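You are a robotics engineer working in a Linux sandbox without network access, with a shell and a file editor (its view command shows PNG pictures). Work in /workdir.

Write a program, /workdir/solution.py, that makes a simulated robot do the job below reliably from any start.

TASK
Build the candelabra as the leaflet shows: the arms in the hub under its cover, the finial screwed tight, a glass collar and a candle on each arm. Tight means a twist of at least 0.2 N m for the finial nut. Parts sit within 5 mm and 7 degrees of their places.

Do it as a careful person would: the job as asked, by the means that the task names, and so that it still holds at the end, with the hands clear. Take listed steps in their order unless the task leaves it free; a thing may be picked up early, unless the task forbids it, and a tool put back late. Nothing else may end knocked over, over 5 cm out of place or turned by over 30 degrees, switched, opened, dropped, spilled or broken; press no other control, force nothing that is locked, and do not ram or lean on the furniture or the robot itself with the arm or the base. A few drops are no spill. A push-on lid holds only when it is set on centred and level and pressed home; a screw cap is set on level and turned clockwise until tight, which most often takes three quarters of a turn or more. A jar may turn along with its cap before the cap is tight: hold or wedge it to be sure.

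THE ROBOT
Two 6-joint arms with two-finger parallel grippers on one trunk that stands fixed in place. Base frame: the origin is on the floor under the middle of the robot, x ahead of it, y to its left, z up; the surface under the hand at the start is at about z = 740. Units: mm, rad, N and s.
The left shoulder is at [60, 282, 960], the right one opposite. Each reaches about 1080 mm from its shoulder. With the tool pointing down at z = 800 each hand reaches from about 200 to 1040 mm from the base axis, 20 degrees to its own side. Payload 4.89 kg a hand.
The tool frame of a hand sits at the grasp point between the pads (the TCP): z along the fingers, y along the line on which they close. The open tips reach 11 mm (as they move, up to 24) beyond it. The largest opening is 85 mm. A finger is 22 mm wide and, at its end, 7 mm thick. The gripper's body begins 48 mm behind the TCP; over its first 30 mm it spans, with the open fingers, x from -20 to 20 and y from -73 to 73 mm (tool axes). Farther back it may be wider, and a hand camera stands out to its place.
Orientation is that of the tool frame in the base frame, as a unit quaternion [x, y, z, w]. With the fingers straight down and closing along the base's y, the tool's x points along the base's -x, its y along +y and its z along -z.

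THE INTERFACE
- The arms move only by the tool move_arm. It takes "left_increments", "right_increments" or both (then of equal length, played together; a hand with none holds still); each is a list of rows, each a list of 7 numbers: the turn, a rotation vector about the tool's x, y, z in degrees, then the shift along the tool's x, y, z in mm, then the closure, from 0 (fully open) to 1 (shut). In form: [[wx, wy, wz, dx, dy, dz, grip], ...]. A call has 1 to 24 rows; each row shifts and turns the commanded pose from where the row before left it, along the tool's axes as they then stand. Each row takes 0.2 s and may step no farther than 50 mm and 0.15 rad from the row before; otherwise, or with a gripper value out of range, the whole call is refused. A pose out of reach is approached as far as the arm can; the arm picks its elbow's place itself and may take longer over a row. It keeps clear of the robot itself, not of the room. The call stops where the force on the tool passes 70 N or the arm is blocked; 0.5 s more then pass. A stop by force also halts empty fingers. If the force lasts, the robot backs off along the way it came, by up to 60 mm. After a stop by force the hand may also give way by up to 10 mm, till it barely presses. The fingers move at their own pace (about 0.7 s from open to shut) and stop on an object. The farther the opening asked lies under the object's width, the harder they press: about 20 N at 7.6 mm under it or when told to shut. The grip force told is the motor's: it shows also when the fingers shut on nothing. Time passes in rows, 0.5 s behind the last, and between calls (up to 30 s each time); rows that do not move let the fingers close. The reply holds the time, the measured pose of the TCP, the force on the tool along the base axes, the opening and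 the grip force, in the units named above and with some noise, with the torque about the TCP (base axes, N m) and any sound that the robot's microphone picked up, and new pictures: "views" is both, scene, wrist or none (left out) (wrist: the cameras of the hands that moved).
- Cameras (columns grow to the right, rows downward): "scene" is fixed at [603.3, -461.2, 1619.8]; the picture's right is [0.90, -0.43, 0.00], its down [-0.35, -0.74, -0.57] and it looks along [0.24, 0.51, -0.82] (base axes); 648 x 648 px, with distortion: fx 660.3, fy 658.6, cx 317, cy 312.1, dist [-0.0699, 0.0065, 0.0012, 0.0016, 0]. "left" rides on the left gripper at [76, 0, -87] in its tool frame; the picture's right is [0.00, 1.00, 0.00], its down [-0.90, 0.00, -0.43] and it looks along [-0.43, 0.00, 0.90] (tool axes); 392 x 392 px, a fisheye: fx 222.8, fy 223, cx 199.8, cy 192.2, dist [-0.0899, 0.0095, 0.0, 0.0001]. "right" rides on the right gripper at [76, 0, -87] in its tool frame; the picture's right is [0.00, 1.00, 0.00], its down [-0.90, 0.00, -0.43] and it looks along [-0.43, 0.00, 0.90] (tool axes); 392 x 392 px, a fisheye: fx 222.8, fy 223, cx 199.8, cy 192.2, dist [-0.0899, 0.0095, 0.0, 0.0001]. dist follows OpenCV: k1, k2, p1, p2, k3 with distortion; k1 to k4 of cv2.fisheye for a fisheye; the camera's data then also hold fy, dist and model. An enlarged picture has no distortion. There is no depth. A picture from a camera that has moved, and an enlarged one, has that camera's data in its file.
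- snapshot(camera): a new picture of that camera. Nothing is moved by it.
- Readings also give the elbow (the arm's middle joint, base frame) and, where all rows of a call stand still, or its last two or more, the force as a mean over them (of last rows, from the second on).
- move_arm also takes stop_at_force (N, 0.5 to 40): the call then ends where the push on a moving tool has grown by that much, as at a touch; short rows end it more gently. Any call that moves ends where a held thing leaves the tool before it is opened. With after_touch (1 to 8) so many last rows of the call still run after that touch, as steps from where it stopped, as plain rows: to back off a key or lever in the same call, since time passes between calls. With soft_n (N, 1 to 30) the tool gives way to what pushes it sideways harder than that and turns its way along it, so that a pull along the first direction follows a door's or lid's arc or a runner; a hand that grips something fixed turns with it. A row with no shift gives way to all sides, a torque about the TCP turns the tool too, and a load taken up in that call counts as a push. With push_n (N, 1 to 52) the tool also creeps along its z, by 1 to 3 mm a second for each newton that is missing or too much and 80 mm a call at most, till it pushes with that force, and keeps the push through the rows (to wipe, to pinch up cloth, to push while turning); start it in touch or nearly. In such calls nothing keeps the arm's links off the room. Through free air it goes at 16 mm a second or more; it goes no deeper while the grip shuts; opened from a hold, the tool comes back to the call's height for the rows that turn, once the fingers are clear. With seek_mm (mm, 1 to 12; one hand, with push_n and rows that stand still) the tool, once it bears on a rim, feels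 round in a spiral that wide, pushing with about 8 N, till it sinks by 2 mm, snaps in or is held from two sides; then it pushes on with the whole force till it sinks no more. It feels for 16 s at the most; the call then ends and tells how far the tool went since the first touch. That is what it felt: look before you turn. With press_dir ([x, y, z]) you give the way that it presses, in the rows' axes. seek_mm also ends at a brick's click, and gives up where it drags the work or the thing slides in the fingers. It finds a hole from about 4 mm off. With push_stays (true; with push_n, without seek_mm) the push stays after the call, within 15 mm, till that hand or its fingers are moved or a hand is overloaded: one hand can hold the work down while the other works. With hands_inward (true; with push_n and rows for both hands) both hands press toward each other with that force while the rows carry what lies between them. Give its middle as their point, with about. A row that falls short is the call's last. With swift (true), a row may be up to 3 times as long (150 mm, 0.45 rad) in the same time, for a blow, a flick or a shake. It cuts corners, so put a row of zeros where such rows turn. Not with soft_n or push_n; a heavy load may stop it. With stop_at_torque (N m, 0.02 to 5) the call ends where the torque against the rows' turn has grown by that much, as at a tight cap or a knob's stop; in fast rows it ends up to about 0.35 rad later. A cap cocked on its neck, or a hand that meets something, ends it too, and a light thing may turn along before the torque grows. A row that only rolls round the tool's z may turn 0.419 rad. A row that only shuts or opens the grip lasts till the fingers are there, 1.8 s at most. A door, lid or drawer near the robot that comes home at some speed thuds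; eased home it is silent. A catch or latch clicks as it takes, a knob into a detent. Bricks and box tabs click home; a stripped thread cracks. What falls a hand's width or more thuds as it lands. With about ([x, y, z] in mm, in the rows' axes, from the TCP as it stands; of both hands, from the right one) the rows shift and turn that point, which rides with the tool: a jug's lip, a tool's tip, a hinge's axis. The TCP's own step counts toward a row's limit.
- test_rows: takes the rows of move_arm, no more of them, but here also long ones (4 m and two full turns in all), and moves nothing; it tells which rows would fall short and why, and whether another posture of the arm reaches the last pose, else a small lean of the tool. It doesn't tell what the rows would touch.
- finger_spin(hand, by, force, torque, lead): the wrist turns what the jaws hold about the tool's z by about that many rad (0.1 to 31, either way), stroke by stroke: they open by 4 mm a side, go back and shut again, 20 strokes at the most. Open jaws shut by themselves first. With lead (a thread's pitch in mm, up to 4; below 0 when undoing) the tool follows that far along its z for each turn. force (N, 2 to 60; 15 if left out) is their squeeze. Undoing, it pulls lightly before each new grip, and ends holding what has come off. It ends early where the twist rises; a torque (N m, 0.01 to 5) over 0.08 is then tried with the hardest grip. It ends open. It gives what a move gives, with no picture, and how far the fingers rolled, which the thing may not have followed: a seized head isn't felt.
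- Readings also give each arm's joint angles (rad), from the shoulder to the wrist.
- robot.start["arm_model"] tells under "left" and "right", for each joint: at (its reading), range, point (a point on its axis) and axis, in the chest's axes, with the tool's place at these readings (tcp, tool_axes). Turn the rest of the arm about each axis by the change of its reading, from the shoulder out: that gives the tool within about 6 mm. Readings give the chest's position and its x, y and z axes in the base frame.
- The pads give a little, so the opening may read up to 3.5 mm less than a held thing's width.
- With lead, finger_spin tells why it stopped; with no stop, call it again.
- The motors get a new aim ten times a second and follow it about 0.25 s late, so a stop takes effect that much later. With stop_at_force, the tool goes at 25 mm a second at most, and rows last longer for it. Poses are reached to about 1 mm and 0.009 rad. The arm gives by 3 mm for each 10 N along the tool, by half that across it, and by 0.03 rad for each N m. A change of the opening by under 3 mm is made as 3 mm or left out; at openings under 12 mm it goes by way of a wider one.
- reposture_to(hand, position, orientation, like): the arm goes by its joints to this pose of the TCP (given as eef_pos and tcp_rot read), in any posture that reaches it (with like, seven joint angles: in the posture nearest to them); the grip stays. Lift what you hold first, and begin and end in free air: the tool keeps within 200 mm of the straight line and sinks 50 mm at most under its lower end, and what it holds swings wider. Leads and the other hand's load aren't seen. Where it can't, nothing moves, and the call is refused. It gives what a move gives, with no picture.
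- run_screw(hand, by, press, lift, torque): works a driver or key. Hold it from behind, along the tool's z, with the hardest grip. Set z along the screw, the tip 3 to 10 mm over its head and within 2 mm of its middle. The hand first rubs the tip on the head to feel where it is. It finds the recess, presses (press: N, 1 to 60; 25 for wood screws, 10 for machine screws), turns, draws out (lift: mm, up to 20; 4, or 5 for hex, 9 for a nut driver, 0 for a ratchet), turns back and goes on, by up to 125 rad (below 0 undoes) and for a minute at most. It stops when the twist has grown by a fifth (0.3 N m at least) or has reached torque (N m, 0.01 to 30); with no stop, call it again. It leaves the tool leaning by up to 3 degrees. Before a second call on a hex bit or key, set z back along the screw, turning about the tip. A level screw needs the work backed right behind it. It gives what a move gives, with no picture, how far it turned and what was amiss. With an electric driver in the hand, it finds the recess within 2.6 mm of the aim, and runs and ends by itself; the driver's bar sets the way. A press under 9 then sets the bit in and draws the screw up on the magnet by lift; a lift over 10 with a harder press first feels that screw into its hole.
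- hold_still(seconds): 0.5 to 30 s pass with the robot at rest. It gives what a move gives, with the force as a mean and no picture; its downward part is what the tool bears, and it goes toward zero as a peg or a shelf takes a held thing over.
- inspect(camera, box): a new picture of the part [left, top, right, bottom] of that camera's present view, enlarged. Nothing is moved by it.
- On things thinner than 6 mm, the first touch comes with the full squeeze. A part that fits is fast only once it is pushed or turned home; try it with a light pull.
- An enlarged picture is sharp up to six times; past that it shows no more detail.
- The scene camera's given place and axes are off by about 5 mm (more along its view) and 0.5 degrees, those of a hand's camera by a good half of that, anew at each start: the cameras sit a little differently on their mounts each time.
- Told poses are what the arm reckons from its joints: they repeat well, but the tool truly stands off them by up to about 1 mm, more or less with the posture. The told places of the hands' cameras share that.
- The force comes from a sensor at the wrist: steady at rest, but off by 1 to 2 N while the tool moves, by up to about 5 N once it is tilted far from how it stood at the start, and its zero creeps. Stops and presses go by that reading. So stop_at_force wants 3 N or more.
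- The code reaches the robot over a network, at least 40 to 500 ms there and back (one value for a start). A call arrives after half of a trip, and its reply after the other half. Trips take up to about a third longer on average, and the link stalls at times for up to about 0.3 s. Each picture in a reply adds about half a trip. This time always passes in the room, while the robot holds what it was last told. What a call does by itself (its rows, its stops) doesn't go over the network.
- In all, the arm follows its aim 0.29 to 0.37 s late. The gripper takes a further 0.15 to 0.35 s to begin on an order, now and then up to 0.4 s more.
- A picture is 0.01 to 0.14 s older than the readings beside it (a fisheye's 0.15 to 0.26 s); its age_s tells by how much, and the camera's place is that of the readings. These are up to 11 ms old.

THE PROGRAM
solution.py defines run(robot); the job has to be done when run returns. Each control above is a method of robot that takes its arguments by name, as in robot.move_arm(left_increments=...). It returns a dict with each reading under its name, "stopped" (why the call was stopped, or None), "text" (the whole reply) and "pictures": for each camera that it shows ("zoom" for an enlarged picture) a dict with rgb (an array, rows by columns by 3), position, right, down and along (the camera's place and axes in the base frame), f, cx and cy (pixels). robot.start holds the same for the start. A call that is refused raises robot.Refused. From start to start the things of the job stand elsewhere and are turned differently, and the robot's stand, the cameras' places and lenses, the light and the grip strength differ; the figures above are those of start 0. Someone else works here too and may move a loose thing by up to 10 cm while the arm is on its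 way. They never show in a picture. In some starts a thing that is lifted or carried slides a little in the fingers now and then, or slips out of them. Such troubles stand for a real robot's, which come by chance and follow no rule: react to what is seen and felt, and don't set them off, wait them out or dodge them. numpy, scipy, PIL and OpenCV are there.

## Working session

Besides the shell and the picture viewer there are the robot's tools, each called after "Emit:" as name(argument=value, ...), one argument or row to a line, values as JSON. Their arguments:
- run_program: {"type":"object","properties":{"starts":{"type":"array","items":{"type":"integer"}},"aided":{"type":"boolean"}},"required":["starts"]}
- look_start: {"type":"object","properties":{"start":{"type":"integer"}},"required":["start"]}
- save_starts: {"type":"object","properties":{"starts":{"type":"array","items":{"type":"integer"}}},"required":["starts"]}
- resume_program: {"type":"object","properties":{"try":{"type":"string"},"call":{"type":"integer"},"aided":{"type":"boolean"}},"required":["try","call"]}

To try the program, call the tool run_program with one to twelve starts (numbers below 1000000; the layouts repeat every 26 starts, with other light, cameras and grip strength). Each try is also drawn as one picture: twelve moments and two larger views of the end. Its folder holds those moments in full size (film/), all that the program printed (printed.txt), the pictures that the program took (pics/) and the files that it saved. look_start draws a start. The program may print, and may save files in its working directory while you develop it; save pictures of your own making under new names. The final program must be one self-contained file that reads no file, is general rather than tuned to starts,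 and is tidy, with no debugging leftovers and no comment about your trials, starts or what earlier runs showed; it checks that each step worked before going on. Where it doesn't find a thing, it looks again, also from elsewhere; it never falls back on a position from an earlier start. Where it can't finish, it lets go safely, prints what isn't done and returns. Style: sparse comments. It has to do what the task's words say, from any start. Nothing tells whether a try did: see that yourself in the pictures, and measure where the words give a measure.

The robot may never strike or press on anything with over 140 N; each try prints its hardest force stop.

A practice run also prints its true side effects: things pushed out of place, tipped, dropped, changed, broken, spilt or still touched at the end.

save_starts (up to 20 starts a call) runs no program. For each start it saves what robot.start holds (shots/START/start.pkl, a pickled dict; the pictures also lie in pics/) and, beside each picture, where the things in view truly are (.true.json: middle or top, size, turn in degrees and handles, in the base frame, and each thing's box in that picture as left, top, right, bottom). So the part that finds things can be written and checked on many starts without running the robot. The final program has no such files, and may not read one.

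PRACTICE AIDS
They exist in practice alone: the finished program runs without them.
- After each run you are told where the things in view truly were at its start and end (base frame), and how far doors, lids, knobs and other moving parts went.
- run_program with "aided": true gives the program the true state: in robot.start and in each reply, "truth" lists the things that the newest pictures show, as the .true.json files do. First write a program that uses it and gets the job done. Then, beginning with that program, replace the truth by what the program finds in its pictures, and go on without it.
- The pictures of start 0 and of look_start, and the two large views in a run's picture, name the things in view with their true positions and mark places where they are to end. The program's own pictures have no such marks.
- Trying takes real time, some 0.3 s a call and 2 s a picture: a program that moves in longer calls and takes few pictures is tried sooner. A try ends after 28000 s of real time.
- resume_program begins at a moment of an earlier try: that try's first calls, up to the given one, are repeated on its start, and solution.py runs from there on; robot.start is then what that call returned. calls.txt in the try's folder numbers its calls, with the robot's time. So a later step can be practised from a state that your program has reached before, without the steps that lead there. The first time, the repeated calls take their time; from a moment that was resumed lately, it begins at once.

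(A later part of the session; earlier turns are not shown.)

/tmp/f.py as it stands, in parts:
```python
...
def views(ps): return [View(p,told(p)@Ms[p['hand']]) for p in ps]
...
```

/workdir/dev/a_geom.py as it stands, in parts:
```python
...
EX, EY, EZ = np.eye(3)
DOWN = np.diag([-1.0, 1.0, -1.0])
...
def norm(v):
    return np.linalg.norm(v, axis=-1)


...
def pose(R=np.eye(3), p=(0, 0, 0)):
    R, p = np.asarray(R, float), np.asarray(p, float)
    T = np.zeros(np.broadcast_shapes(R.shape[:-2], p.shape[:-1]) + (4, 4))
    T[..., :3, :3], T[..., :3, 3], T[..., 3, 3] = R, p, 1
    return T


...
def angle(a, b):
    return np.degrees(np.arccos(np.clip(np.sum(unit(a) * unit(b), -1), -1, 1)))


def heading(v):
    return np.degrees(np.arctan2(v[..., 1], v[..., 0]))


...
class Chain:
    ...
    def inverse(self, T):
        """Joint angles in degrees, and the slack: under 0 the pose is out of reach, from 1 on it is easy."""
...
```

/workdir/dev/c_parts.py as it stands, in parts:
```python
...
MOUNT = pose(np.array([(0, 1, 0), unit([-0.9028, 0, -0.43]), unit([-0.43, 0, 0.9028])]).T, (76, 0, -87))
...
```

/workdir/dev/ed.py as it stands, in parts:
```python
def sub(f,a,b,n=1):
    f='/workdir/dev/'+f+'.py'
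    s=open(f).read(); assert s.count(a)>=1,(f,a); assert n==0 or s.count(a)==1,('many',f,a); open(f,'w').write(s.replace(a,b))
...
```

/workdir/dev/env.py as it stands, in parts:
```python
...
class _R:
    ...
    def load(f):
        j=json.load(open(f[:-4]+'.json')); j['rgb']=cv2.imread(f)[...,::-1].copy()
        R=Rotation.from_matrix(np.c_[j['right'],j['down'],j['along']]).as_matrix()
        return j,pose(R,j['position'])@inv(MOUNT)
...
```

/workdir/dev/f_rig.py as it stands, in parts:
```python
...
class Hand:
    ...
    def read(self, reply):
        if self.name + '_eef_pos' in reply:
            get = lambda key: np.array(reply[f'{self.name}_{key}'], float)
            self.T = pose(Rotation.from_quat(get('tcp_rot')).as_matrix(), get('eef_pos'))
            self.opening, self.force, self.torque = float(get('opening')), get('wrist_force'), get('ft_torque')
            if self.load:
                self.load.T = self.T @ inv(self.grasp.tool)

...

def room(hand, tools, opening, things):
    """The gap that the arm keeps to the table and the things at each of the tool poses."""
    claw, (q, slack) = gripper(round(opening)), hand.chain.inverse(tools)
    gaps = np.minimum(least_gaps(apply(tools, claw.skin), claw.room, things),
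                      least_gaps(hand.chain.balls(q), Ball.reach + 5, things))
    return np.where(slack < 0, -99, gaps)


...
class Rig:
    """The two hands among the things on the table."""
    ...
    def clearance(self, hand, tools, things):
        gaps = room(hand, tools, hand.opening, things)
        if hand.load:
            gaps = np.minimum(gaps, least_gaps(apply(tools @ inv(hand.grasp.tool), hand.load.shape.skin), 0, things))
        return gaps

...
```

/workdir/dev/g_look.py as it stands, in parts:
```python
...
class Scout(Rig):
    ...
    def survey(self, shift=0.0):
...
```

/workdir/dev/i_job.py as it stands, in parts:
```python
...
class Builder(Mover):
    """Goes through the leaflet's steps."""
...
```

```bash
cd /workdir && cat > /tmp/t2.py <<'E'
exec(open('/workdir/dev/env.py').read())
for n in sorted(map(int,os.listdir('shots'))):
    r=_R(); r.start=pickle.load(open(f'/workdir/shots/{n}/start.pkl','rb'))
    b=Rig(r); out=[]
    for h in b.hands:
        q,s=h.chain.inverse(h.T)
        real=np.degrees(np.delete(r.start[h.name+'_joint angles'],2))
        out.append(f'{h.T[:3,3].round(0)} tilt {angle(h.T[:3,2],-EZ):.0f} yaw {heading(-h.T[:3,0]):.0f} sl {s:5.2f} dq {np.abs(q-real).max():.1f}')
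    print(n,n%26,*out, np.round(r.start['chest position']))
E
python3 /tmp/t2.py; python3 - <<'E'
import pickle
s=pickle.load(open('/workdir/shots/101/start.pkl','rb'))
print(s['text'])
E
```

```text
0 0 [ 572.  284. 1060.] tilt 0 yaw -0 sl  2.72 dq 0.1 [ 611. -191. 1080.] tilt 0 yaw -0 sl  2.72 dq 0.2 [  0.  -0. 960.]
1 1 [ 617.  233. 1077.] tilt 0 yaw -0 sl  2.72 dq 0.1 [ 610. -297. 1041.] tilt 0 yaw -0 sl  2.72 dq 0.1 [  0.   0. 960.]
2 2 [ 620.  258. 1063.] tilt 0 yaw -0 sl  2.72 dq 0.2 [ 584. -300.  994.] tilt 0 yaw -0 sl  2.72 dq 0.1 [ -0.   0. 960.]
3 3 [ 560.  307. 1047.] tilt 0 yaw -0 sl  2.72 dq 0.1 [ 548. -116. 1080.] tilt 0 yaw -0 sl  2.72 dq 0.1 [ -0.   0. 960.]
4 4 [ 643.  341. 1025.] tilt 0 yaw -0 sl  2.72 dq 0.1 [ 564. -197. 1094.] tilt 0 yaw -0 sl  2.72 dq 0.0 [ -0.   0. 960.]
5 5 [ 540.  152. 1036.] tilt 0 yaw -0 sl  2.72 dq 0.2 [ 508. -319. 1042.] tilt 0 yaw -0 sl  2.49 dq 0.2 [  0.   0. 960.]
6 6 [ 678.  327. 1016.] tilt 0 yaw -0 sl  2.72 dq 0.1 [ 552.  -98. 1073.] tilt 0 yaw -0 sl  2.72 dq 0.1 [ -0.  -0. 960.]
7 7 [ 686.  332. 1003.] tilt 0 yaw -0 sl  2.72 dq 0.1 [ 662. -238. 1072.] tilt 0 yaw -0 sl  2.72 dq 0.1 [  0.  -0. 960.]
8 8 [702. 314. 991.] tilt 0 yaw 0 sl  2.72 dq 0.1 [ 594. -272.  995.] tilt 0 yaw -0 sl  2.72 dq 0.1 [  0.  -0. 960.]
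9 9 [ 665.  370. 1033.] tilt 0 yaw -0 sl  2.72 dq 0.1 [ 618. -293. 1084.] tilt 0 yaw -0 sl  2.72 dq 0.2 [ -0.   0. 960.]
10 10 [ 549.  256. 1072.] tilt 0 yaw 0 sl  2.72 dq 0.2 [ 690. -310. 1056.] tilt 0 yaw 0 sl  2.72 dq 0.2 [  0.  -0. 960.]
11 11 [ 402.  616. 1042.] tilt 0 yaw -0 sl -0.01 dq 0.2 [ 596. -241. 1011.] tilt 0 yaw -0 sl  2.72 dq 0.1 [  0.   0. 960.]
12 12 [ 623.  259. 1058.] tilt 0 yaw -0 sl  2.72 dq 0.1 [ 519. -211. 1081.] tilt 0 yaw -0 sl  2.72 dq 0.1 [ -0.   0. 960.]
23 23 [ 674.  332. 1053.] tilt 0 yaw -0 sl  2.72 dq 0.1 [ 605. -300. 1033.] tilt 0 yaw 0 sl  2.72 dq 0.2 [ -0.  -0. 960.]
49 23 [ 584.  322. 1058.] tilt 0 yaw 0 sl  2.72 dq 0.1 [ 508. -238. 1043.] tilt 0 yaw -0 sl  2.66 dq 0.1 [ -0.  -0. 960.]
57 5 [ 555.   79. 1033.] tilt 0 yaw -0 sl  2.72 dq 0.1 [ 612. -338. 1060.] tilt 0 yaw 0 sl  2.72 dq 0.1 [  0.  -0. 960.]
75 23 [ 657.  335. 1058.] tilt 0 yaw -0 sl  2.72 dq 0.1 [ 648. -331. 1030.] tilt 0 yaw 0 sl  2.72 dq 0.1 [ -0.   0. 960.]
101 23 [381. 620. 985.] tilt 0 yaw 0 sl -0.43 dq 0.2 [ 667. -219. 1017.] tilt 0 yaw -0 sl  2.72 dq 0.1 [  0.  -0. 960.]
127 23 [ 524.  201. 1078.] tilt 0 yaw -0 sl  2.72 dq 0.1 [ 599. -259.  984.] tilt 0 yaw 0 sl  2.72 dq 0.1 [ -0.  -0. 960.]
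153 23 [ 672.  368. 1069.] tilt 0 yaw -0 sl  2.72 dq 0.2 [ 617. -276. 1012.] tilt 0 yaw -0 sl  2.72 dq 0.1 [  0.  -0. 960.]
200 18 [ 589.  126. 1034.] tilt 0 yaw -0 sl  2.72 dq 0.1 [ 636. -380. 1084.] tilt 0 yaw -0 sl  2.72 dq 0.1 [ -0.   0. 960.]
201 19 [ 604.  347. 1053.] tilt 0 yaw -0 sl  2.72 dq 0.1 [ 611. -169. 1072.] tilt 0 yaw -0 sl  2.72 dq 0.1 [ -0.  -0. 960.]
202 20 [ 557.  288. 1004.] tilt 0 yaw -0 sl  2.67 dq 0.1 [ 682. -278. 1019.] tilt 0 yaw 0 sl  2.72 dq 0.2 [  0.   0. 960.]
203 21 [ 542.  284. 1029.] tilt 0 yaw -0 sl  2.70 dq 0.1 [ 652. -300. 1024.] tilt 0 yaw -0 sl  2.72 dq 0.1 [  0.   0. 960.]
204 22 [724. 258. 986.] tilt 0 yaw -0 sl  2.72 dq 0.1 [ 670. -388. 1028.] tilt 0 yaw -0 sl  2.72 dq 0.1 [ -0.   0. 960.]
205 23 [ 610.  302. 1019.] tilt 0 yaw -0 sl  2.72 dq 0.2 [ 643. -197. 1002.] tilt 0 yaw -0 sl  2.72 dq 0.1 [  0.   0. 960.]
206 24 [670. 351. 986.] tilt 0 yaw 0 sl  2.72 dq 0.1 [ 581. -244. 1053.] tilt 0 yaw -0 sl  2.72 dq 0.2 [  0.   0. 960.]
208 0 [ 571.  230. 1063.] tilt 0 yaw -0 sl  2.72 dq 0.1 [ 580. -238. 1022.] tilt 0 yaw -0 sl  2.72 dq 0.1 [ -0.  -0. 960.]
209 1 [ 569.  218. 1070.] tilt 0 yaw -0 sl  2.72 dq 0.1 [ 582. -266. 1043.] tilt 0 yaw -0 sl  2.72 dq 0.1 [  0.   0. 960.]
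210 2 [714. 236. 989.] tilt 0 yaw -0 sl  2.72 dq 0.1 [ 550. -294. 1064.] tilt 0 yaw -0 sl  2.72 dq 0.1 [ -0.  -0. 960.]
211 3 [ 556.  277. 1033.] tilt 0 yaw 0 sl  2.72 dq 0.1 [ 657. -189. 1001.] tilt 0 yaw -0 sl  2.72 dq 0.1 [  0.  -0. 960.]
212 4 [ 508.  236. 1075.] tilt 0 yaw -0 sl  2.72 dq 0.2 [ 562. -198. 1000.] tilt 0 yaw -0 sl  2.72 dq 0.1 [  0.  -0. 960.]
213 5 [642.  80. 987.] tilt 0 yaw -0 sl  2.72 dq 0.1 [ 543. -349.  990.] tilt 0 yaw -0 sl  2.40 dq 0.2 [  0.  -0. 960.]
214 6 [ 662.  449. 1061.] tilt 0 yaw -0 sl  2.72 dq 0.1 [ 548. -116. 1075.] tilt 0 yaw -0 sl  2.72 dq 0.1 [  0.   0. 960.]
215 7 [ 628.  290. 1057.] tilt 0 yaw -0 sl  2.72 dq 0.1 [ 614. -258. 1071.] tilt 0 yaw -0 sl  2.72 dq 0.2 [ -0.   0. 960.]
216 8 [ 517.  216. 1031.] tilt 0 yaw -0 sl  2.71 dq 0.1 [ 699. -246.  986.] tilt 0 yaw -0 sl  2.72 dq 0.1 [  0.   0. 960.]
217 9 [644. 250. 988.] tilt 0 yaw -0 sl  2.72 dq 0.1 [ 586. -245. 1091.] tilt 0 yaw -0 sl  2.72 dq 0.1 [  0.  -0. 960.]
218 10 [ 679.  341. 1020.] tilt 0 yaw -0 sl  2.72 dq 0.1 [ 661. -241. 1055.] tilt 0 yaw -0 sl  2.72 dq 0.1 [  0.   0. 960.]
219 11 [ 615.  260. 1037.] tilt 0 yaw -0 sl  2.72 dq 0.1 [ 671. -309. 1046.] tilt 0 yaw -0 sl  2.72 dq 0.1 [  0.  -0. 960.]
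220 12 [ 615.  199. 1091.] tilt 0 yaw -0 sl  2.72 dq 0.2 [ 553. -323.  990.] tilt 0 yaw 0 sl  2.52 dq 0.1 [ -0.  -0. 960.]
221 13 [ 508.  237. 1070.] tilt 0 yaw -0 sl  2.72 dq 0.2 [ 532. -176. 1000.] tilt 0 yaw -0 sl  2.72 dq 0.1 [  0.  -0. 960.]
222 14 [ 499.  256. 1045.] tilt 0 yaw 0 sl  2.57 dq 0.2 [ 642. -254. 1084.] tilt 0 yaw -0 sl  2.72 dq 0.1 [ -0.   0. 960.]
223 15 [ 570.  253. 1058.] tilt 0 yaw -0 sl  2.72 dq 0.1 [ 626. -180. 1093.] tilt 0 yaw -0 sl  2.72 dq 0.1 [ -0.   0. 960.]
224 16 [ 672.  353. 1091.] tilt 0 yaw -0 sl  2.72 dq 0.2 [ 623. -312. 1062.] tilt 0 yaw -0 sl  2.72 dq 0.1 [ -0.  -0. 960.]
225 17 [ 643.  190. 1024.] tilt 0 yaw -0 sl  2.72 dq 0.1 [ 520. -210.  990.] tilt 0 yaw -0 sl  2.53 dq 0.2 [ -0.  -0. 960.]
226 18 [ 551.  100. 1022.] tilt 0 yaw -0 sl  2.72 dq 0.1 [ 699. -371. 1007.] tilt 0 yaw -0 sl  2.72 dq 0.1 [ -0.  -0. 960.]
227 19 [650. 420. 996.] tilt 0 yaw -0 sl  2.72 dq 0.1 [ 536. -164.  988.] tilt 0 yaw -0 sl  2.72 dq 0.2 [  0.  -0. 960.]
228 20 [ 507.  237. 1076.] tilt 0 yaw -0 sl  2.72 dq 0.2 [ 601. -300. 1049.] tilt 0 yaw -0 sl  2.72 dq 0.1 [ -0.   0. 960.]
229 21 [ 620.  232. 1082.] tilt 0 yaw -0 sl  2.72 dq 0.1 [ 619. -232. 1074.] tilt 0 yaw -0 sl  2.72 dq 0.2 [ -0.   0. 960.]
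230 22 [ 665.  226. 1015.] tilt 0 yaw -0 sl  2.72 dq 0.1 [ 672. -343.  992.] tilt 0 yaw -0 sl  2.72 dq 0.1 [  0.  -0. 960.]
231 23 [ 691.  300. 1010.] tilt 0 yaw -0 sl  2.72 dq 0.1 [ 662. -203. 1056.] tilt 0 yaw -0 sl  2.72 dq 0.1 [ -0.   0. 960.]
232 24 [ 672.  347. 1033.] tilt 0 yaw -0 sl  2.72 dq 0.2 [ 655. -269.  992.] tilt 0 yaw -0 sl  2.72 dq 0.2 [ -0.  -0. 960.]
234 0 [ 560.  285. 1036.] tilt 0 yaw -0 sl  2.72 dq 0.1 [ 602. -272. 1094.] tilt 0 yaw -0 sl  2.72 dq 0.1 [  0.   0. 960.]
235 1 [ 622.  255. 1075.] tilt 0 yaw -0 sl  2.72 dq 0.2 [ 523. -200. 1086.] tilt 0 yaw -0 sl  2.72 dq 0.2 [  0.  -0. 960.]
236 2 [ 517.  216. 1057.] tilt 0 yaw -0 sl  2.72 dq 0.1 [ 690. -380. 1070.] tilt 0 yaw -0 sl  2.72 dq 0.1 [  0.  -0. 960.]
237 3 [ 575.  377. 1046.] tilt 0 yaw 0 sl  2.72 dq 0.1 [ 546. -125. 1074.] tilt 0 yaw -0 sl  2.72 dq 0.1 [  0.  -0. 960.]
238 4 [ 611.  240. 1000.] tilt 0 yaw -0 sl  2.72 dq 0.1 [ 540. -149. 1092.] tilt 0 yaw -0 sl  2.72 dq 0.1 [ -0.  -0. 960.]
239 5 [ 551.  104. 1051.] tilt 0 yaw -0 sl  2.72 dq 0.1 [ 476. -374. 1051.] tilt 0 yaw 0 sl  2.30 dq 0.2 [ -0.  -0. 960.]
240 6 [ 557.  266. 1085.] tilt 0 yaw -0 sl  2.72 dq 0.1 [ 545. -128. 1022.] tilt 0 yaw 0 sl  2.72 dq 0.1 [  0.   0. 960.]
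241 7 [ 520.  209. 1081.] tilt 0 yaw -0 sl  2.72 dq 0.1 [ 607. -259. 1065.] tilt 0 yaw -0 sl  2.72 dq 0.1 [ -0.  -0. 960.]
242 8 [ 558.  272. 1059.] tilt 0 yaw -0 sl  2.72 dq 0.2 [ 570. -231. 1006.] tilt 0 yaw -0 sl  2.72 dq 0.1 [  0.   0. 960.]
243 9 [ 606.  211. 1013.] tilt 0 yaw -0 sl  2.72 dq 0.1 [ 680. -193. 1016.] tilt 0 yaw 0 sl  2.72 dq 0.1 [  0.  -0. 960.]
244 10 [ 602.  245. 1026.] tilt 0 yaw -0 sl  2.72 dq 0.0 [ 654. -273. 1043.] tilt 0 yaw 0 sl  2.72 dq 0.2 [ -0.   0. 960.]
245 11 [ 586.  269. 1092.] tilt 0 yaw -0 sl  2.72 dq 0.2 [ 643. -196. 1057.] tilt 0 yaw -0 sl  2.72 dq 0.1 [  0.   0. 960.]
246 12 [539. 249. 996.] tilt 0 yaw -0 sl  2.59 dq 0.1 [ 612. -285.  989.] tilt 0 yaw -0 sl  2.72 dq 0.2 [  0.   0. 960.]
247 13 [ 661.  264. 1072.] tilt 0 yaw -0 sl  2.72 dq 0.1 [ 610. -309. 1027.] tilt 0 yaw -0 sl  2.72 dq 0.1 [ -0.   0. 960.]
248 14 [ 494.  266. 1074.] tilt 0 yaw -0 sl  2.70 dq 0.1 [ 519. -210.  997.] tilt 0 yaw -0 sl  2.56 dq 0.1 [  0.   0. 960.]
249 15 [ 557.  354. 1054.] tilt 0 yaw -0 sl  2.72 dq 0.2 [ 523. -201. 1082.] tilt 0 yaw 0 sl  2.72 dq 0.2 [  0.  -0. 960.]
250 16 [ 648.  255. 1092.] tilt 0 yaw -0 sl  2.72 dq 0.1 [ 581. -205.  994.] tilt 0 yaw -0 sl  2.72 dq 0.2 [ -0.   0. 960.]
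251 17 [609. 185. 993.] tilt 0 yaw 0 sl  2.72 dq 0.1 [ 514. -224. 1028.] tilt 0 yaw -0 sl  2.66 dq 0.1 [ -0.  -0. 960.]
252 18 [ 582.  123. 1079.] tilt 0 yaw -0 sl  2.72 dq 0.1 [ 553. -386. 1021.] tilt 0 yaw 0 sl  2.61 dq 0.2 [  0.  -0. 960.]
253 19 [ 675.  341. 1009.] tilt 0 yaw 0 sl  2.71 dq 0.1 [ 546. -125.  985.] tilt 0 yaw -0 sl  2.72 dq 0.1 [ -0.   0. 960.]
254 20 [ 654.  223. 1084.] tilt 0 yaw -0 sl  2.72 dq 0.1 [ 622. -231. 1091.] tilt 0 yaw -0 sl  2.72 dq 0.1 [ -0.   0. 960.]
255 21 [ 616.  317. 1040.] tilt 0 yaw -0 sl  2.72 dq 0.1 [ 630. -316. 1059.] tilt 0 yaw -0 sl  2.72 dq 0.2 [  0.  -0. 960.]
256 22 [549. 114. 986.] tilt 0 yaw -0 sl  2.72 dq 0.1 [ 619. -368. 1092.] tilt 0 yaw 0 sl  2.73 dq 0.1 [  0.  -0. 960.]
257 23 [ 634.  255. 1090.] tilt 0 yaw -0 sl  2.72 dq 0.1 [ 549. -249. 1017.] tilt 0 yaw -0 sl  2.72 dq 0.1 [  0.  -0. 960.]
258 24 [ 582.  348. 1008.] tilt 0 yaw -0 sl  2.72 dq 0.1 [ 706. -271.  998.] tilt 0 yaw -0 sl  2.72 dq 0.1 [  0.   0. 960.]
260 0 [ 557.  285. 1074.] tilt 0 yaw -0 sl  2.72 dq 0.1 [ 522. -202. 1038.] tilt 0 yaw -0 sl  2.72 dq 0.1 [ -0.  -0. 960.]
261 1 [ 646.  238. 1072.] tilt 0 yaw -0 sl  2.72 dq 0.1 [ 599. -325. 1037.] tilt 0 yaw -0 sl  2.72 dq 0.1 [  0.  -0. 960.]
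262 2 [ 533.  174. 1046.] tilt 0 yaw -0 sl  2.72 dq 0.1 [ 529. -285. 1001.] tilt 0 yaw 0 sl  2.46 dq 0.2 [ -0.   0. 960.]
time_s: 0.0
left_eef_pos: [381.3, 619.5, 984.8]
left_tcp_rot: [-0.001, 1.0, -0.001, 0.0]
left_wrist_force: [0.0, 0.0, 0.0]
left_ft_torque: [0.0, 0.0, 0.0]
left_opening: 85.2
left_grip_force: 0.1
left_joint angles: [-0.918, -0.264, 0.0, 2.21, 1.944, 1.571, -0.916]
left_elbow: [-2.2, 327.9, 1370.1]
right_eef_pos: [667.1, -219.2, 1017.2]
right_tcp_rot: [0.0, 1.0, -0.001, 0.0]
right_wrist_force: [0.0, 0.0, 0.0]
right_ft_torque: [0.0, 0.0, 0.0]
right_opening: 85.2
right_grip_force: 0.0
right_joint angles: [0.108, 0.351, 0.0, 1.477, 1.827, 1.573, 0.108]
right_elbow: [204.9, -397.0, 1358.9]
chest position: [0.1, -0.1, 960.2]
chest axes: [[1.0, 0.0, 0.0], [0.0, 1.0, 0.0], [0.0, 0.0, 1.0]]
```

```bash
cd /workdir && cat dev/ed.py dev/fakeall.sh dev/digest.py && grep -h -c "no clear way" runs/0{28,30,31,32}_*/log.txt | tr '\n' ' '; grep -B4 -A3 "no clear way" runs/028_start57/log.txt | cut -c1-200; grep "no clear way" runs/0{29,30,31,32}_*/printed.txt
```

```text
def sub(f,a,b,n=1):
    f='/workdir/dev/'+f+'.py'
    s=open(f).read(); assert s.count(a)>=1,(f,a); assert n==0 or s.count(a)==1,('many',f,a); open(f,'w').write(s.replace(a,b))
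def block(f,start,end,new):
    p='/workdir/dev/'+f+'.py'; s=open(p).read(); a=s.index(start); b=s.index(end,a+1) if end else len(s)
    open(p,'w').write(s[:a]+new+s[b:])
cd /workdir; python3 dev/fake.py 0,1,2,3,4,5,6 > /tmp/f1.txt 2>&1 &  python3 dev/fake.py 7,8,9,10,11,12 > /tmp/f2.txt 2>&1; wait
cat /tmp/f1.txt /tmp/f2.txt | grep -v "^Trying" | sed 's/foot:. PUT_DOWN//; s/HAND_OVER/H/g; s/calls.*sim//; s/\(bead\|hub\|arm\|cover\|finial\|collar\|candle\)://g' | cut -c1-200 | tail -20
"""digest.py RUN : the odd things in a dev run's log"""
import sys,re,glob,numpy as np
for d in sorted(glob.glob(f'/workdir/runs/{sys.argv[1]}*')):
    print('==',d.split('/')[-1]); L=open(d+'/log.txt').read().splitlines(); stats={}
    for i,l in enumerate(L):
        w=l.split(); k=w[2]; odd=False
        vs=[np.array(v.split(),float) for v in re.findall(r'\[([^\]]*)\]',l)]
        if k in('TROUBLE','sought','spin'): odd=True
        if k=='truth':
            t=re.search(r'tilt (\S+) (\S+)',l); odd=np.linalg.norm(vs[1][:2])>2.2 or abs(vs[1][2])>2.5 or abs(float(t[1])-float(t[2]))>3.5
            if odd: l+='  <- '+' '.join(L[i-1].split()[2:4])
        if k=='lowered': odd=float(w[3])>2 and not 6<float(w[3])<9
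        if k=='load': odd=w[4]=='False'
        if k=='measured': odd=np.linalg.norm(vs[0])>4 or np.linalg.norm(vs[1])>5; stats.setdefault('m'+w[3],[]).append(float(w[4]))
        if k=='confirm': stats.setdefault('c'+w[3],[]).append(float(w[-1])); odd=np.linalg.norm(vs[0])>1.6
        if k=='recheck': odd=float(w[-1])<0.25 or np.linalg.norm(vs[0])>2
        if k=='review': odd=np.linalg.norm(vs[0])>2.5 or float(w[-1])<0.27
        if k=='tracked': odd=float(w[-1])<0.24 or np.linalg.norm(vs[0])>2.5
        if k=='examined' and not(i+1<len(L) and 'truth' in L[i+1]): odd=True; l=' '.join(w[:4])+' '+' '.join(re.findall(r', ([\d.]+)\)',l))
        if odd: print(re.sub(r'(\d\.\d)\d(?=[ \]].*\])',r'\1',l)[:160])
    print({k:min(v) for k,v in stats.items()})
0 0 0 0 0 0 0 2 0 0 0 0 0 0 0 0 0 0 0 0 0 0 0 0 0 0 0 0 0 0 0 0 0 0 0 3 0 0 0 0 0 0 0 0 0 0  178   759s take arm left (25, 0.50, 482) 51 9.23 90.00
 182   766s recheck [0.08 -0.13 0.24] 0.34
 185   771s gripped arm 25.60 [-0.70 -1.20 0.30] 34.50
 186   776s hand over left [757.83 -52.55 875.34] (11.50, 0.00, 11)
 187   798s TROUBLE there is no clear way for the left arm
 187   798s CHECKPOINT trouble 3 t= 391.00
 187   799s hand over left [757.83 -52.55 875.34] (11.50, 0.00, 11)
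 188   820s TROUBLE there is no clear way for the left arm
 188   820s CHECKPOINT trouble 3 t= 403.00
 188   820s put down arm [819.77 24.86 746.61]
 188   820s route arm 2 2 [793.82 -0.00 778.64] [859.00 195.89 868.39]
runs/032_start101/printed.txt:Trying again, as there is no clear way for the left arm.
runs/032_start101/printed.txt:Trying again, as there is no clear way for the left arm.
runs/032_start101/printed.txt:Trying again, as there is no clear way for the left arm.
```

```bash
cd /workdir && python3 dev/digest.py 032 | cut -c1-220 | head -150
```

```text
== 032_start100
 119   964s TROUBLE the bead slipped out of the fingers
 150  1038s tracked foot True [2.5 -1.2 0.0] [-0.0 -0.0 0.00] 0.01
 154  1051s tracked foot True [4.8 -0.5 0.0] [-0.0 -0.0 0.00] 0.04
 175  1260s TROUBLE the foot was not where it had been
 206  1334s load bead False 0.1 0.5 [-0.2 0.2 -0.21]
 210  1343s tracked foot True [-2.5 1.4 -0.0] [-0.0 0.0 -0.00] 0.42
 218  1366s lowered 107.7 [0.2 -1.3 -1.9] [0.1 0.1 0.11]
 270  1505s TROUBLE the arm slipped out of the fingers
 293  1581s TROUBLE the fingers met something on the way to the arm
 314  1627s TROUBLE the arm slipped out of the fingers
 370  1789s confirm arm [1.8 -0.9 1.0] [-0.2 0.7 -0.80] 0.40
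 403  1898s tracked hub False [2.1 -2.0 0.1] [-0.0 0.0 1.25] 0.41
 415  1929s confirm arm [0.4 1.2 0.9] [-1.5 -1.8 0.82] 0.25
 433  1978s TROUBLE the arm slipped out of the fingers
 487  2178s confirm arm [1.3 -1.5 0.9] [1.0 -1.8 -1.37] 0.21
 557  2444s spin 3.9 None [731.7 -32.4 920.70] 40.00
 559  2554s spin 0.7 None [731.7 -32.4 918.10] 39.20
 561  2602s spin 0.3 the twist at the wrist rose to the torque asked for [731.7 -32.6 916.70] 39.20
 622  2737s    truth collar at [678.0 48.9 874.3] err [0.0 -3.0 0.37] tilt 1.70 1 yaw 34.04 -61.00  <- confirm collar
 697  2903s TROUBLE the candle slipped out of the fingers
 771  3060s TROUBLE the candle slipped out of the fingers
 800  3102s TROUBLE the candle slipped out of the fingers
 819  3165s TROUBLE no candle can be grasped
 825  3223s TROUBLE no candle can be grasped
 831  3284s TROUBLE no candle can be grasped
{'mbead': 0.34, 'cbead': 0.41, 'chub': 0.6, 'marm': 0.29, 'carm': 0.21, 'ccover': 0.57, 'mfinial': 0.34, 'cfinial': 0.38, 'ccollar': 0.61, 'mcandle': 0.4, 'ccandle': 0.31}
== 032_start101
   1     4s TROUBLE there is no clear way for the left arm
   2     7s TROUBLE there is no clear way for the left arm
   3     9s TROUBLE there is no clear way for the left arm
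{}
== 032_start90
48 536s examined arm 0.27 0.27 0.08
 115   936s load bead False 0.4 0.5 [-0.4 -0.7 -0.30]
 120   952s    truth bead at [690.0 82.3 996.5] err [2.0 1.3 1.59] tilt 1.25 1 yaw 0.05 28.00  <- measured bead
 159  1043s confirm hub [-0.0 -0.1 1.6] [0.0 -0.6 0.10] 0.53
 278  1526s lowered 26.6 [-0.6 -0.7 1.0] [0.1 -0.0 -0.02]
 279  1530s lowered 26.6 [-0.9 -0.4 0.9] [0.1 -0.1 -0.02]
 280  1547s sought [-0.5 -2.2 0.6 1.00] stopped in row 3 (right hand): it sank and bears again, or is held from two sides; the commanded pose is now the measure
 284  1553s confirm arm [-2.4 0.4 0.3] [0.7 1.2 -2.16] 0.23
 284  1553s confirm arm [-5.0 1.6 0.3] [-0.0 -0.0 -0.05] 0.09
 284  1553s TROUBLE the arm does not seem to sit in its place
297 1578s examined on 
 369  1844s spin 4.8 None [689.5 80.3 921.50] 40.30
 371  1937s spin 1.7 None [689.3 80.2 919.80] 40.30
 373  2029s spin 0.4 the twist at the wrist rose to the torque asked for [689.1 80.7 917.50] 40.00
 479  2263s TROUBLE the candle slipped out of the fingers
 541  2407s load candle False 0.3 0.4 [-0.4 0.2 -0.26]
 546  2422s tracked arm True [0.0 -0.0 -0.0] [-0.0 0.0 0.07] 0.23
 578  2492s TROUBLE the candle slipped out of the fingers
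{'mbead': 0.47, 'cbead': 0.46, 'chub': 0.53, 'marm': 0.31, 'carm': 0.09, 'ccover': 0.46, 'mfinial': 0.51, 'cfinial': 0.4, 'ccollar': 0.31, 'mcandle': 0.43, 'ccandle': 0.25}
== 032_start91
 110   895s lowered 41.6 [-1.0 0.5 -2.3] [-0.0 -0.1 0.05]
 136   958s lowered 50.8 [1.5 -0.2 -1.6] [-0.0 0.1 0.00]
 173  1070s confirm arm [1.5 -0.2 1.0] [-0.0 0.9 0.61] 0.42
 193  1135s TROUBLE the arm slipped out of the fingers
 222  1221s TROUBLE the arm slipped out of the fingers
 320  1674s lowered 24.8 [-0.9 0.2 -1.0] [-0.1 -0.0 0.00]
 348  1747s lowered 14.8 [-1.6 1.1 -0.9] [-0.0 -0.2 -0.04]
 372  1806s TROUBLE the finial slipped out of the fingers
 425  2015s spin 4.1 None [687.9 171.0 921.40] 39.30
 427  2120s spin 1.0 None [687.8 171.1 918.70] 39.30
 429  2221s spin -0.5 the twist at the wrist rose to the torque asked for [687.2 171.0 917.70] 39.60
 491  2370s confirm collar [-0.9 -0.3 -1.2] [0.5 0.1 0.00] 0.56
 604  2671s lowered 20.9 [0.0 0.3 1.7] [-0.0 0.0 0.00]
 605  2678s lowered 20.7 [-0.1 0.5 2.6] [0.0 -0.1 -0.01]
 606  2711s sought [-4.4 -1.5 -0.8 1.00] stopped in row 3 (right hand): it sank and bears again, or is held from two sides; the commanded pose is now the measur
{'cbead': 0.5, 'chub': 0.52, 'marm': 0.28, 'carm': 0.3, 'ccover': 0.5, 'mfinial': 0.49, 'cfinial': 0.38, 'ccollar': 0.33, 'mcandle': 0.38, 'ccandle': 0.29}
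== 032_start92
 115   880s load bead False 0.3 0.4 [0.4 0.4 0.35]
 120   895s measured bead 0.4 [0.7 0.3 -0.2] [-0.6 -4.9 0.28]
 179  1034s TROUBLE the arm slipped out of the fingers
 230  1284s lowered 24.2 [-0.5 -0.2 -0.1] [0.0 0.0 0.00]
 312  1605s lowered 25.9 [-0.9 -0.2 1.2] [0.0 -0.1 0.02]
 313  1608s lowered 25.7 [-0.8 -0.1 1.1] [0.0 -0.1 0.00]
 314  1619s sought [1.0 -0.3 -0.0 1.00] stopped in row 3 (right hand): it sank and bears again, or is held from two sides; the commanded pose is now the measure
 360  1721s TROUBLE the fingers did not close well on the finial
369 1737s examined finial 
 412  1844s lowered 12.3 [2.1 0.9 -0.1] [-0.1 0.0 0.06]
 423  1953s spin 4.7 None [685.7 120.7 922.30] 39.10
 425  2054s spin 1.6 None [685.8 120.2 918.50] 40.00
 427  2127s spin 0.5 the twist at the wrist rose to the torque asked for [685.5 120.1 917.10] 39.10
 490  2252s    truth collar at [640.1 208.6 874.1] err [2.1 0.6 0.18] tilt 2.06 1 yaw 42.56 -50.00  <- confirm collar
 505  2280s TROUBLE the collar slipped out of the fingers
 531  2331s TROUBLE the collar slipped out of the fingers
 565  2403s confirm collar [-0.6 -0.8 1.9] [6.3 -5.0 0.79] 0.24
572 2418s examined candle 0.29 0.30 0.29
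606 2512s examined candle 0.29 0.29 0.29
 622  2554s TROUBLE the candle slipped out of the fingers
 664  2675s load candle False 0.3 0.4 [-0.2 0.2 -0.14]
 681  2721s    truth candle at [637.7 209.1 916.8] err [-1.3 -1.8 -0.16] tilt 1.93 2 yaw -151.42 64.00  <- confirm candle
 700  2762s load candle False 0.2 0.3 [-0.4 0.3 -0.26]
{'mbead': 0.4, 'cbead': 0.5, 'chub': 0.51, 'marm': 0.21, 'carm': 0.23, 'ccover': 0.46, 'mfinial': 0.48, 'cfinial': 0.37, 'ccollar': 0.24, 'mcandle': 0.36, 'ccandle': 0.27}
== 032_start93
 111   875s lowered 59.7 [1.9 3.5 -1.3] [0.1 -0.0 0.00]
 135   918s TROUBLE the hub slipped out of the fingers
 221  1119s TROUBLE the arm slipped out of the fingers
 312  1513s load arm False 0.1 0.2 [2.0 -0.5 0.63]
 318  1546s measured arm 0.3 [1.4 0.0 -0.3] [0.0 -5.1 -0.51]
 325  1597s lowered 13.3 [0.0 -0.6 0.1] [-0.0 0.1 -0.04]
 400  1865s spin 4.1 None [689.1 170.4 920.20] 39.10
 402  1967s spin 1.0 None [688.8 170.6 917.90] 39.10
 404  2019s spin 0.5 the twist at the wrist rose to the torque asked for [688.8 170.6 916.60] 39.10
 453  2112s TROUBLE the fingers did not close well on the collar
462 2128s examined collar 
 603  2420s TROUBLE the candle slipped out of the fingers
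 654  2539s review collar [-1.1 -0.0 -0.69] 0.25
 654  2539s review collar [-0.2 -0.8 -0.97] 0.23
{'cbead': 0.43, 'chub': 0.55, 'marm': 0.16, 'carm': 0.32, 'ccover': 0.47, 'mfinial': 0.48, 'cfinial': 0.38, 'ccollar': 0.32, 'mcandle': 0.42, 'ccandle': 0.28}
== 032_start94
 112   882s load bead False 0.4 0.5 [0.1 -0.1 0.08]
 122   910s measured bead 0.3 [0.8 0.4 -0.7] [-0.1 -5.6 0.17]
 122   910s    truth bead at [685.6 100.8 930.8] err [-0.3 -1.1 0.82] tilt 5.83 1 yaw 150.12 6.00  <- measured bead
 124   914s lowered 123.6 [-1.3 0.7 1.7] [0.0 -0.1 0.07]
 125   916s lowered 123.5 [-1.1 0.6 1.9] [-0.0 -0.1 0.13]
 126   927s sought [0.6 2.6 52.3 1.00] None
 189  1145s load arm False 0.2 0.3 [0.6 -0.2 0.22]
 195  1176s measured arm 0.3 [-0.2 -0.1 3.6] [-0.1 -5.9 -0.24]
 206  1215s confirm arm [1.9 0.2 0.8] [0.3 1.3 0.30] 0.38
 206  1215s    truth arm at [749.7 99.7 860.7] err [-2.2 -0.2 1.75] tilt 2.03 3 yaw 0.46 0.00  <- confirm arm
 250  1370s confirm arm [0.9 1.1 0.6] [0.7 -1.8 -0.67] 0.28
 343  1650s TROUBLE the finial slipped out of the fingers
 387  1757s lowered 9.0 [-0.3 -0.3 0.0] [0.0 0.0 0.02]
 397  1864s spin 4.3 None [684.9 99.7 920.50] 40.90
 399  1959s spin 1.2 None [685.1 99.9 916.80] 40.90
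 401  2027s spin 0.4 the twist at the wrist rose to the torque asked for [685.1 99.8 917.10] 40.00
 462  2161s confirm collar [0.2 -0.4 1.9] [-1.3 -6.7 -0.07] 0.30
 486  2209s confirm collar [-0.5 0.0 2.3] [2.8 -8.0 0.42] 0.36
 504  2246s load candle False 0.2 0.4 [-0.7 0.6 -0.42]
 540  2323s load candle False 0.3 0.4 [-0.7 -0.1 -0.40]
 576  2407s TROUBLE the candle slipped out of the fingers
 624  2515s review candle [-0.7 -0.8 0.75] 0.22
 624  2515s review candle [-1.1 -0.9 0.43] 0.26
{'mbead': 0.36, 'cbead': 0.41, 'chub': 0.56, 'marm': 0.31, 'carm': 0.28, 'ccover': 0.54, 'mfinial': 0.4, 'cfinial': 0.38, 'ccollar': 0.3, 'mcandle': 0.4, 'ccandle': 0.31}
== 032_start95
 109   809s TROUBLE the bead slipped out of the fingers
 141   921s lowered 108.2 [-1.0 0.1 -2.0] [-0.1 -0.1 0.02]
 168   995s lowered 17.7 [-1.1 0.0 -1.3] [-0.0 -0.0 0.00]
 173  1003s confirm hub [0.2 0.6 2.0] [0.1 -0.5 -0.10] 0.51
212 1118s examined arm 0.27 0.27 0.27
 227  1185s TROUBLE the arm slipped out of the fingers
 302  1567s TROUBLE the arm slipped out of the fingers
 343  1724s load arm False 0.1 0.1 [0.3 -0.4 0.10]
 382  1849s lowered 26.9 [0.2 -0.2 -2.5] [-0.0 -0.0 0.00]
 434  2097s spin 4.6 None [687.2 51.0 921.80] 40.40
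 436  2209s spin 1.5 None [686.9 50.9 918.70] 40.40
 438  2287s spin 0.4 the twist at the wrist rose to the torque asked for [686.5 50.8 916.70] 39.20
 469  2346s tracked arm True [-1.3 -2.1 -0.0] [0.0 0.0 0.05] 0.50
 500  2431s confirm collar [-1.4 0.2 1.5] [-1.7 -7.3 -0.11] 0.27
```

```bash
cd /workdir && python3 - <<'E'
import sys; sys.path.insert(0,'dev')
from ed import *
sub('f_rig','''def room(hand, tools, opening, things):
    """The gap that the arm keeps to the table and the things at each of the tool poses."""''','''def room(hand, tools, opening, things, least_slack=0.0):
    """The gap that the arm keeps to the table and the things at each of the tool poses."""''')
sub('f_rig','return np.where(slack < 0, -99, gaps)','return np.where(slack < least_slack, -99, gaps)')
sub('f_rig','''        gaps = room(hand, tools, hand.opening, things)
        if hand.load:''','''        gaps = room(hand, tools, hand.opening, things, min(hand.chain.inverse(hand.T)[1] - 0.15, 0))
        if hand.load:''')
E
cat > /tmp/t3.py <<'E'
exec(open('/workdir/dev/env.py').read())
r=_R(); r.start=pickle.load(open(f'/workdir/shots/101/start.pkl','rb'))
rng=np.random.default_rng(0)
bad=0
for k in range(150):
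    b=Builder(r)
    for h in b.hands:
        while True:
            h.T=pose(DOWN,(rng.uniform(280,740),h.chain.side*rng.uniform(60,760),rng.uniform(960,1110)))
            w=h.T[:3,3]-h.chain.base
            if norm(w[:2])>330 and norm(w[:2])<760: break
    if norm(b.hands[0].T[:3,3]-b.hands[1].T[:3,3])<330: continue
    def go(hand,path): hand.T=path[-1]
    b.go=go; starts=[h.T[:3,3].copy() for h in b.hands]; sl=[h.chain.inverse(h.T)[1] for h in b.hands]
    b.grip=lambda *a:None; b.rest=lambda *a:None; b.picture=lambda *a:None
    for h in b.hands: h.mount=MOUNT.copy()
    try: b.survey()
    except Trouble as e: print(starts,sl,e); bad+=1
print('bad',bad)
E
time python3 /tmp/t3.py
```

```text
bad 0
real	0m26.703s
user	0m26.440s
sys	0m0.334s
```

```bash
cd /workdir && cat > /tmp/t4.py <<'E'
import pickle,glob,numpy as np
for d in sorted(glob.glob('/workdir/runs/03[02]_*')):
    last=None
    try: f=open(d+'/views.pkl','rb')
    except OSError: continue
    seen={}
    recs=[]
    while True:
        try: recs.append(pickle.load(f))
        except EOFError: break
    T=recs[-1]['truth']
    if d.endswith('start90'): print(T[0])
    print(d[-12:],' '.join(f"{t['name'].split()[-1][:4]}:{t['centre'][2]:.0f}/{t['tilt']}" for t in T if t['name'].split()[-1] in('collar','candle','arm','nut','cover','hub','bead','foot')))
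E
python3 /tmp/t4.py
```

```text
/030_start13 foot:821/0 bead:803/0 cove:878/0 hub:847/0 arm:861/1 coll:874/1 cand:917/1 arm:861/1 coll:874/2 cand:917/1 arm:861/2 coll:874/1 cand:917/2 nut:910/0
/030_start21 foot:821/0 bead:803/0 cove:878/0 hub:847/0 arm:861/2 coll:874/2 cand:917/2 arm:861/1 coll:874/1 cand:917/1 arm:861/2 coll:874/2 cand:917/2 nut:910/0
/030_start40 foot:821/0 bead:803/0 cove:878/0 hub:847/0 arm:861/1 coll:874/2 cand:917/2 arm:861/2 coll:874/1 cand:917/2 arm:861/2 coll:874/2 cand:917/1 nut:910/0
/030_start41 foot:821/0 bead:803/0 cove:878/0 hub:847/0 arm:861/2 coll:874/2 cand:917/2 arm:861/2 coll:874/2 cand:917/2 arm:861/2 coll:874/2 cand:917/2 nut:910/0
/030_start42 foot:821/0 bead:803/0 cove:878/0 hub:847/0 arm:861/2 coll:874/2 cand:917/1 arm:861/2 coll:874/2 cand:917/2 arm:861/1 coll:874/1 cand:917/2 nut:910/0
/030_start43 foot:821/0 bead:803/0 cove:878/0 hub:847/0 arm:861/1 coll:874/1 cand:917/2 arm:861/1 coll:874/2 cand:917/1 arm:861/2 coll:874/1 cand:917/1 nut:910/0
/030_start44 foot:821/0 bead:803/0 cove:878/0 hub:847/0 arm:861/1 coll:874/2 cand:917/2 arm:861/2 coll:874/2 cand:917/1 arm:861/2 coll:874/1 cand:917/2 nut:910/0
/030_start45 foot:821/0 bead:803/0 cove:878/0 hub:847/0 arm:861/1 coll:874/2 cand:917/2 arm:861/2 coll:874/2 cand:917/2 arm:861/2 coll:874/1 cand:917/1 nut:910/0
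/030_start46 foot:821/0 bead:803/0 cove:878/0 hub:847/0 arm:861/2 coll:874/2 cand:917/2 arm:861/2 coll:874/2 cand:917/2 arm:861/2 coll:874/2 cand:917/2 nut:910/0
/030_start48 foot:821/0 bead:803/0 cove:878/0 hub:847/0 arm:861/1 coll:874/1 cand:917/1 arm:861/2 coll:874/2 cand:917/2 arm:861/2 coll:874/2 cand:917/2 nut:910/0
/030_start49 foot:821/0 bead:803/0 cove:878/0 hub:847/0 arm:861/1 coll:874/2 cand:917/1 arm:861/2 coll:874/1 cand:917/2 arm:861/2 coll:874/2 cand:917/2 nut:910/0
/030_start50 foot:821/0 bead:803/0 cove:878/0 hub:847/0 arm:861/1 coll:874/2 cand:917/2 arm:861/2 coll:874/2 cand:917/1 arm:861/2 coll:874/1 cand:917/2 nut:910/0
032_start100 foot:821/0 bead:803/0 cove:878/0 hub:847/0 arm:861/1 coll:874/1 cand:748/91 arm:861/2 coll:874/2 cand:917/2 arm:861/2 coll:874/2 cand:917/2 nut:910/0
{'name': 'candelabra foot', 'centre': [689.0, 80.0, 821.0], 'size': [120.0, 120.0, 162.0], 'yaw': -170.0, 'tilt': 0, 'foot_top_z': [740.0, 902.0]}
/032_start90 foot:821/0 bead:803/0 cove:878/0 hub:847/0 arm:861/2 coll:874/1 cand:917/2 arm:861/1 coll:874/2 cand:917/2 arm:861/2 coll:874/2 cand:917/2 nut:910/0
/032_start91 foot:821/0 bead:803/0 cove:878/0 hub:847/0 arm:861/1 coll:874/1 cand:917/1 arm:861/2 coll:874/2 cand:917/2 arm:861/2 coll:874/2 cand:917/2 nut:910/0
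/032_start92 foot:821/0 bead:803/0 cove:878/0 hub:847/0 arm:861/1 coll:874/2 cand:917/2 arm:861/2 coll:874/2 cand:917/2 arm:861/2 coll:874/1 cand:917/1 nut:910/0
/032_start93 foot:821/0 bead:803/0 cove:878/0 hub:847/0 arm:861/2 coll:874/2 cand:917/2 arm:861/2 coll:874/2 cand:917/2 arm:861/2 coll:874/2 cand:917/2 nut:910/0
/032_start94 foot:821/0 bead:803/0 cove:878/0 hub:847/0 arm:861/1 coll:874/2 cand:917/1 arm:861/2 coll:874/1 cand:917/2 arm:861/1 coll:874/1 cand:917/1 nut:910/0
/032_start95 foot:821/0 bead:803/0 cove:878/0 hub:847/0 arm:861/1 coll:874/2 cand:917/2 arm:861/2 coll:874/2 cand:917/1 arm:861/2 coll:874/1 cand:917/2 nut:910/0
/032_start96 foot:821/0 bead:803/0 cove:878/0 hub:847/0 arm:861/1 coll:874/2 cand:917/2 arm:861/2 coll:874/2 cand:917/1 arm:861/2 coll:874/1 cand:917/2 nut:910/0
/032_start97 foot:821/0 bead:803/0 cove:878/0 hub:847/0 arm:861/2 coll:874/2 cand:917/2 arm:861/1 coll:874/1 cand:917/1 arm:861/2 coll:874/2 cand:917/2 nut:910/0
/032_start98 foot:821/0 bead:803/0 cove:878/0 hub:847/0 arm:861/1 coll:874/2 cand:917/2 arm:861/2 coll:874/2 cand:917/1 arm:861/2 coll:874/1 cand:917/2 nut:910/0
/032_start99 foot:821/0 bead:803/0 cove:878/0 hub:847/0 arm:861/2 coll:874/2 cand:917/2 arm:861/1 coll:874/1 cand:917/1 arm:861/2 coll:874/2 cand:917/2 nut:910/0
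```

```bash
cd /workdir && sh dev/fakeall.sh; cat dev/build.py; python3 dev/build.py final && wc -l solution.py && awk 'length>120' solution.py | wc -l && grep -n '#' solution.py | cut -c1-160; grep -n -i 'truth\|pickle\|open(\|trial run\|start [0-9]\|debug' solution.py; python3 -m pyflakes solution.py 2>&1 | head
```

```text
0 ok 14 16s  680 foot:l low17 PUT_DOWN l l l l H l H r r H l r r r r r
1 ok 14 20s  710 foot:l low18 PUT_DOWN l l l l l H r r H r r r l r r
2 ok 14 26s  752 foot:l low20 PUT_DOWN l H l l l H l H r r H l r r r r r
3 ok 14 20s  712 foot:l low17 PUT_DOWN l l l l H l H l r H l r r r r r
4 ok 14 21s  761 foot:l low20 PUT_DOWN l l l H l H l H r r H l r r r r r
5 ok 14 27s  774 foot:r low17 PUT_DOWN l H l l H l H l H r r H r r r r r r
6 ok 14 15s  661 foot:l low21 PUT_DOWN l l l l l l r H l r r r r l
7 ok 14 16s  632 foot:l low20 PUT_DOWN l l l l l r r H r r r r r r
8 ok 14 38s  737 foot:l low16 PUT_DOWN l l l l H l H r r H r r r r r r
9 ok 14 17s  665 foot:l low21 PUT_DOWN l l l l l H r r H r r r r r r
10 ok 14 21s  665 foot:l low18 PUT_DOWN l l l l l H r r H r r r r r r
11 ok 14 18s  656 foot:l low16 PUT_DOWN l l l l l r r H l r r r r r
12 ok 14 19s  715 foot:l low20 PUT_DOWN l l l l H l H r r H r r r r r r
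"""build.py final | build.py [python statements appended to the dev build] ; @file appends a file"""
import sys,glob,re
src=''.join(open(f).read() for f in sorted(glob.glob('/workdir/dev/[a-j]_*.py')))
if sys.argv[1:]==['final']:
    src=''.join(l for l in src.splitlines(True) if not l.rstrip().endswith('#D'))
else:
    src+=open('/workdir/dev/z_debug.py').read()+'\n'+'\n'.join(open(a[1:]).read() if a[0]=='@' else a for a in sys.argv[1:])+'\n'
compile(src,'solution.py','exec')
open('/workdir/solution.py','w').write(src)
print(len(src.splitlines()),'lines')
2192 lines
2192 solution.py
0
26:# ---------------------------------------------------------------- geometry
173:# ---------------------------------------------------------------- shapes
368:# ---------------------------------------------------------------- the kit
465:# ---------------------------------------------------------------- the hand
591:    if shape.name == 'candle':  # one that lies is taken wherever there is room
601:# ---------------------------------------------------------------- pictures
795:# ---------------------------------------------------------------- finding things
1066:# ---------------------------------------------------------------- moving and looking
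1329:# ---------------------------------------------------------------- keeping track of the parts
1581:# ---------------------------------------------------------------- planning grasps
1641:        if self.thing.name == 'hub':  # with one socket to the back, no cup stands out over the table's edge
1774:# ---------------------------------------------------------------- building
python3.13: No module named pyflakes
```

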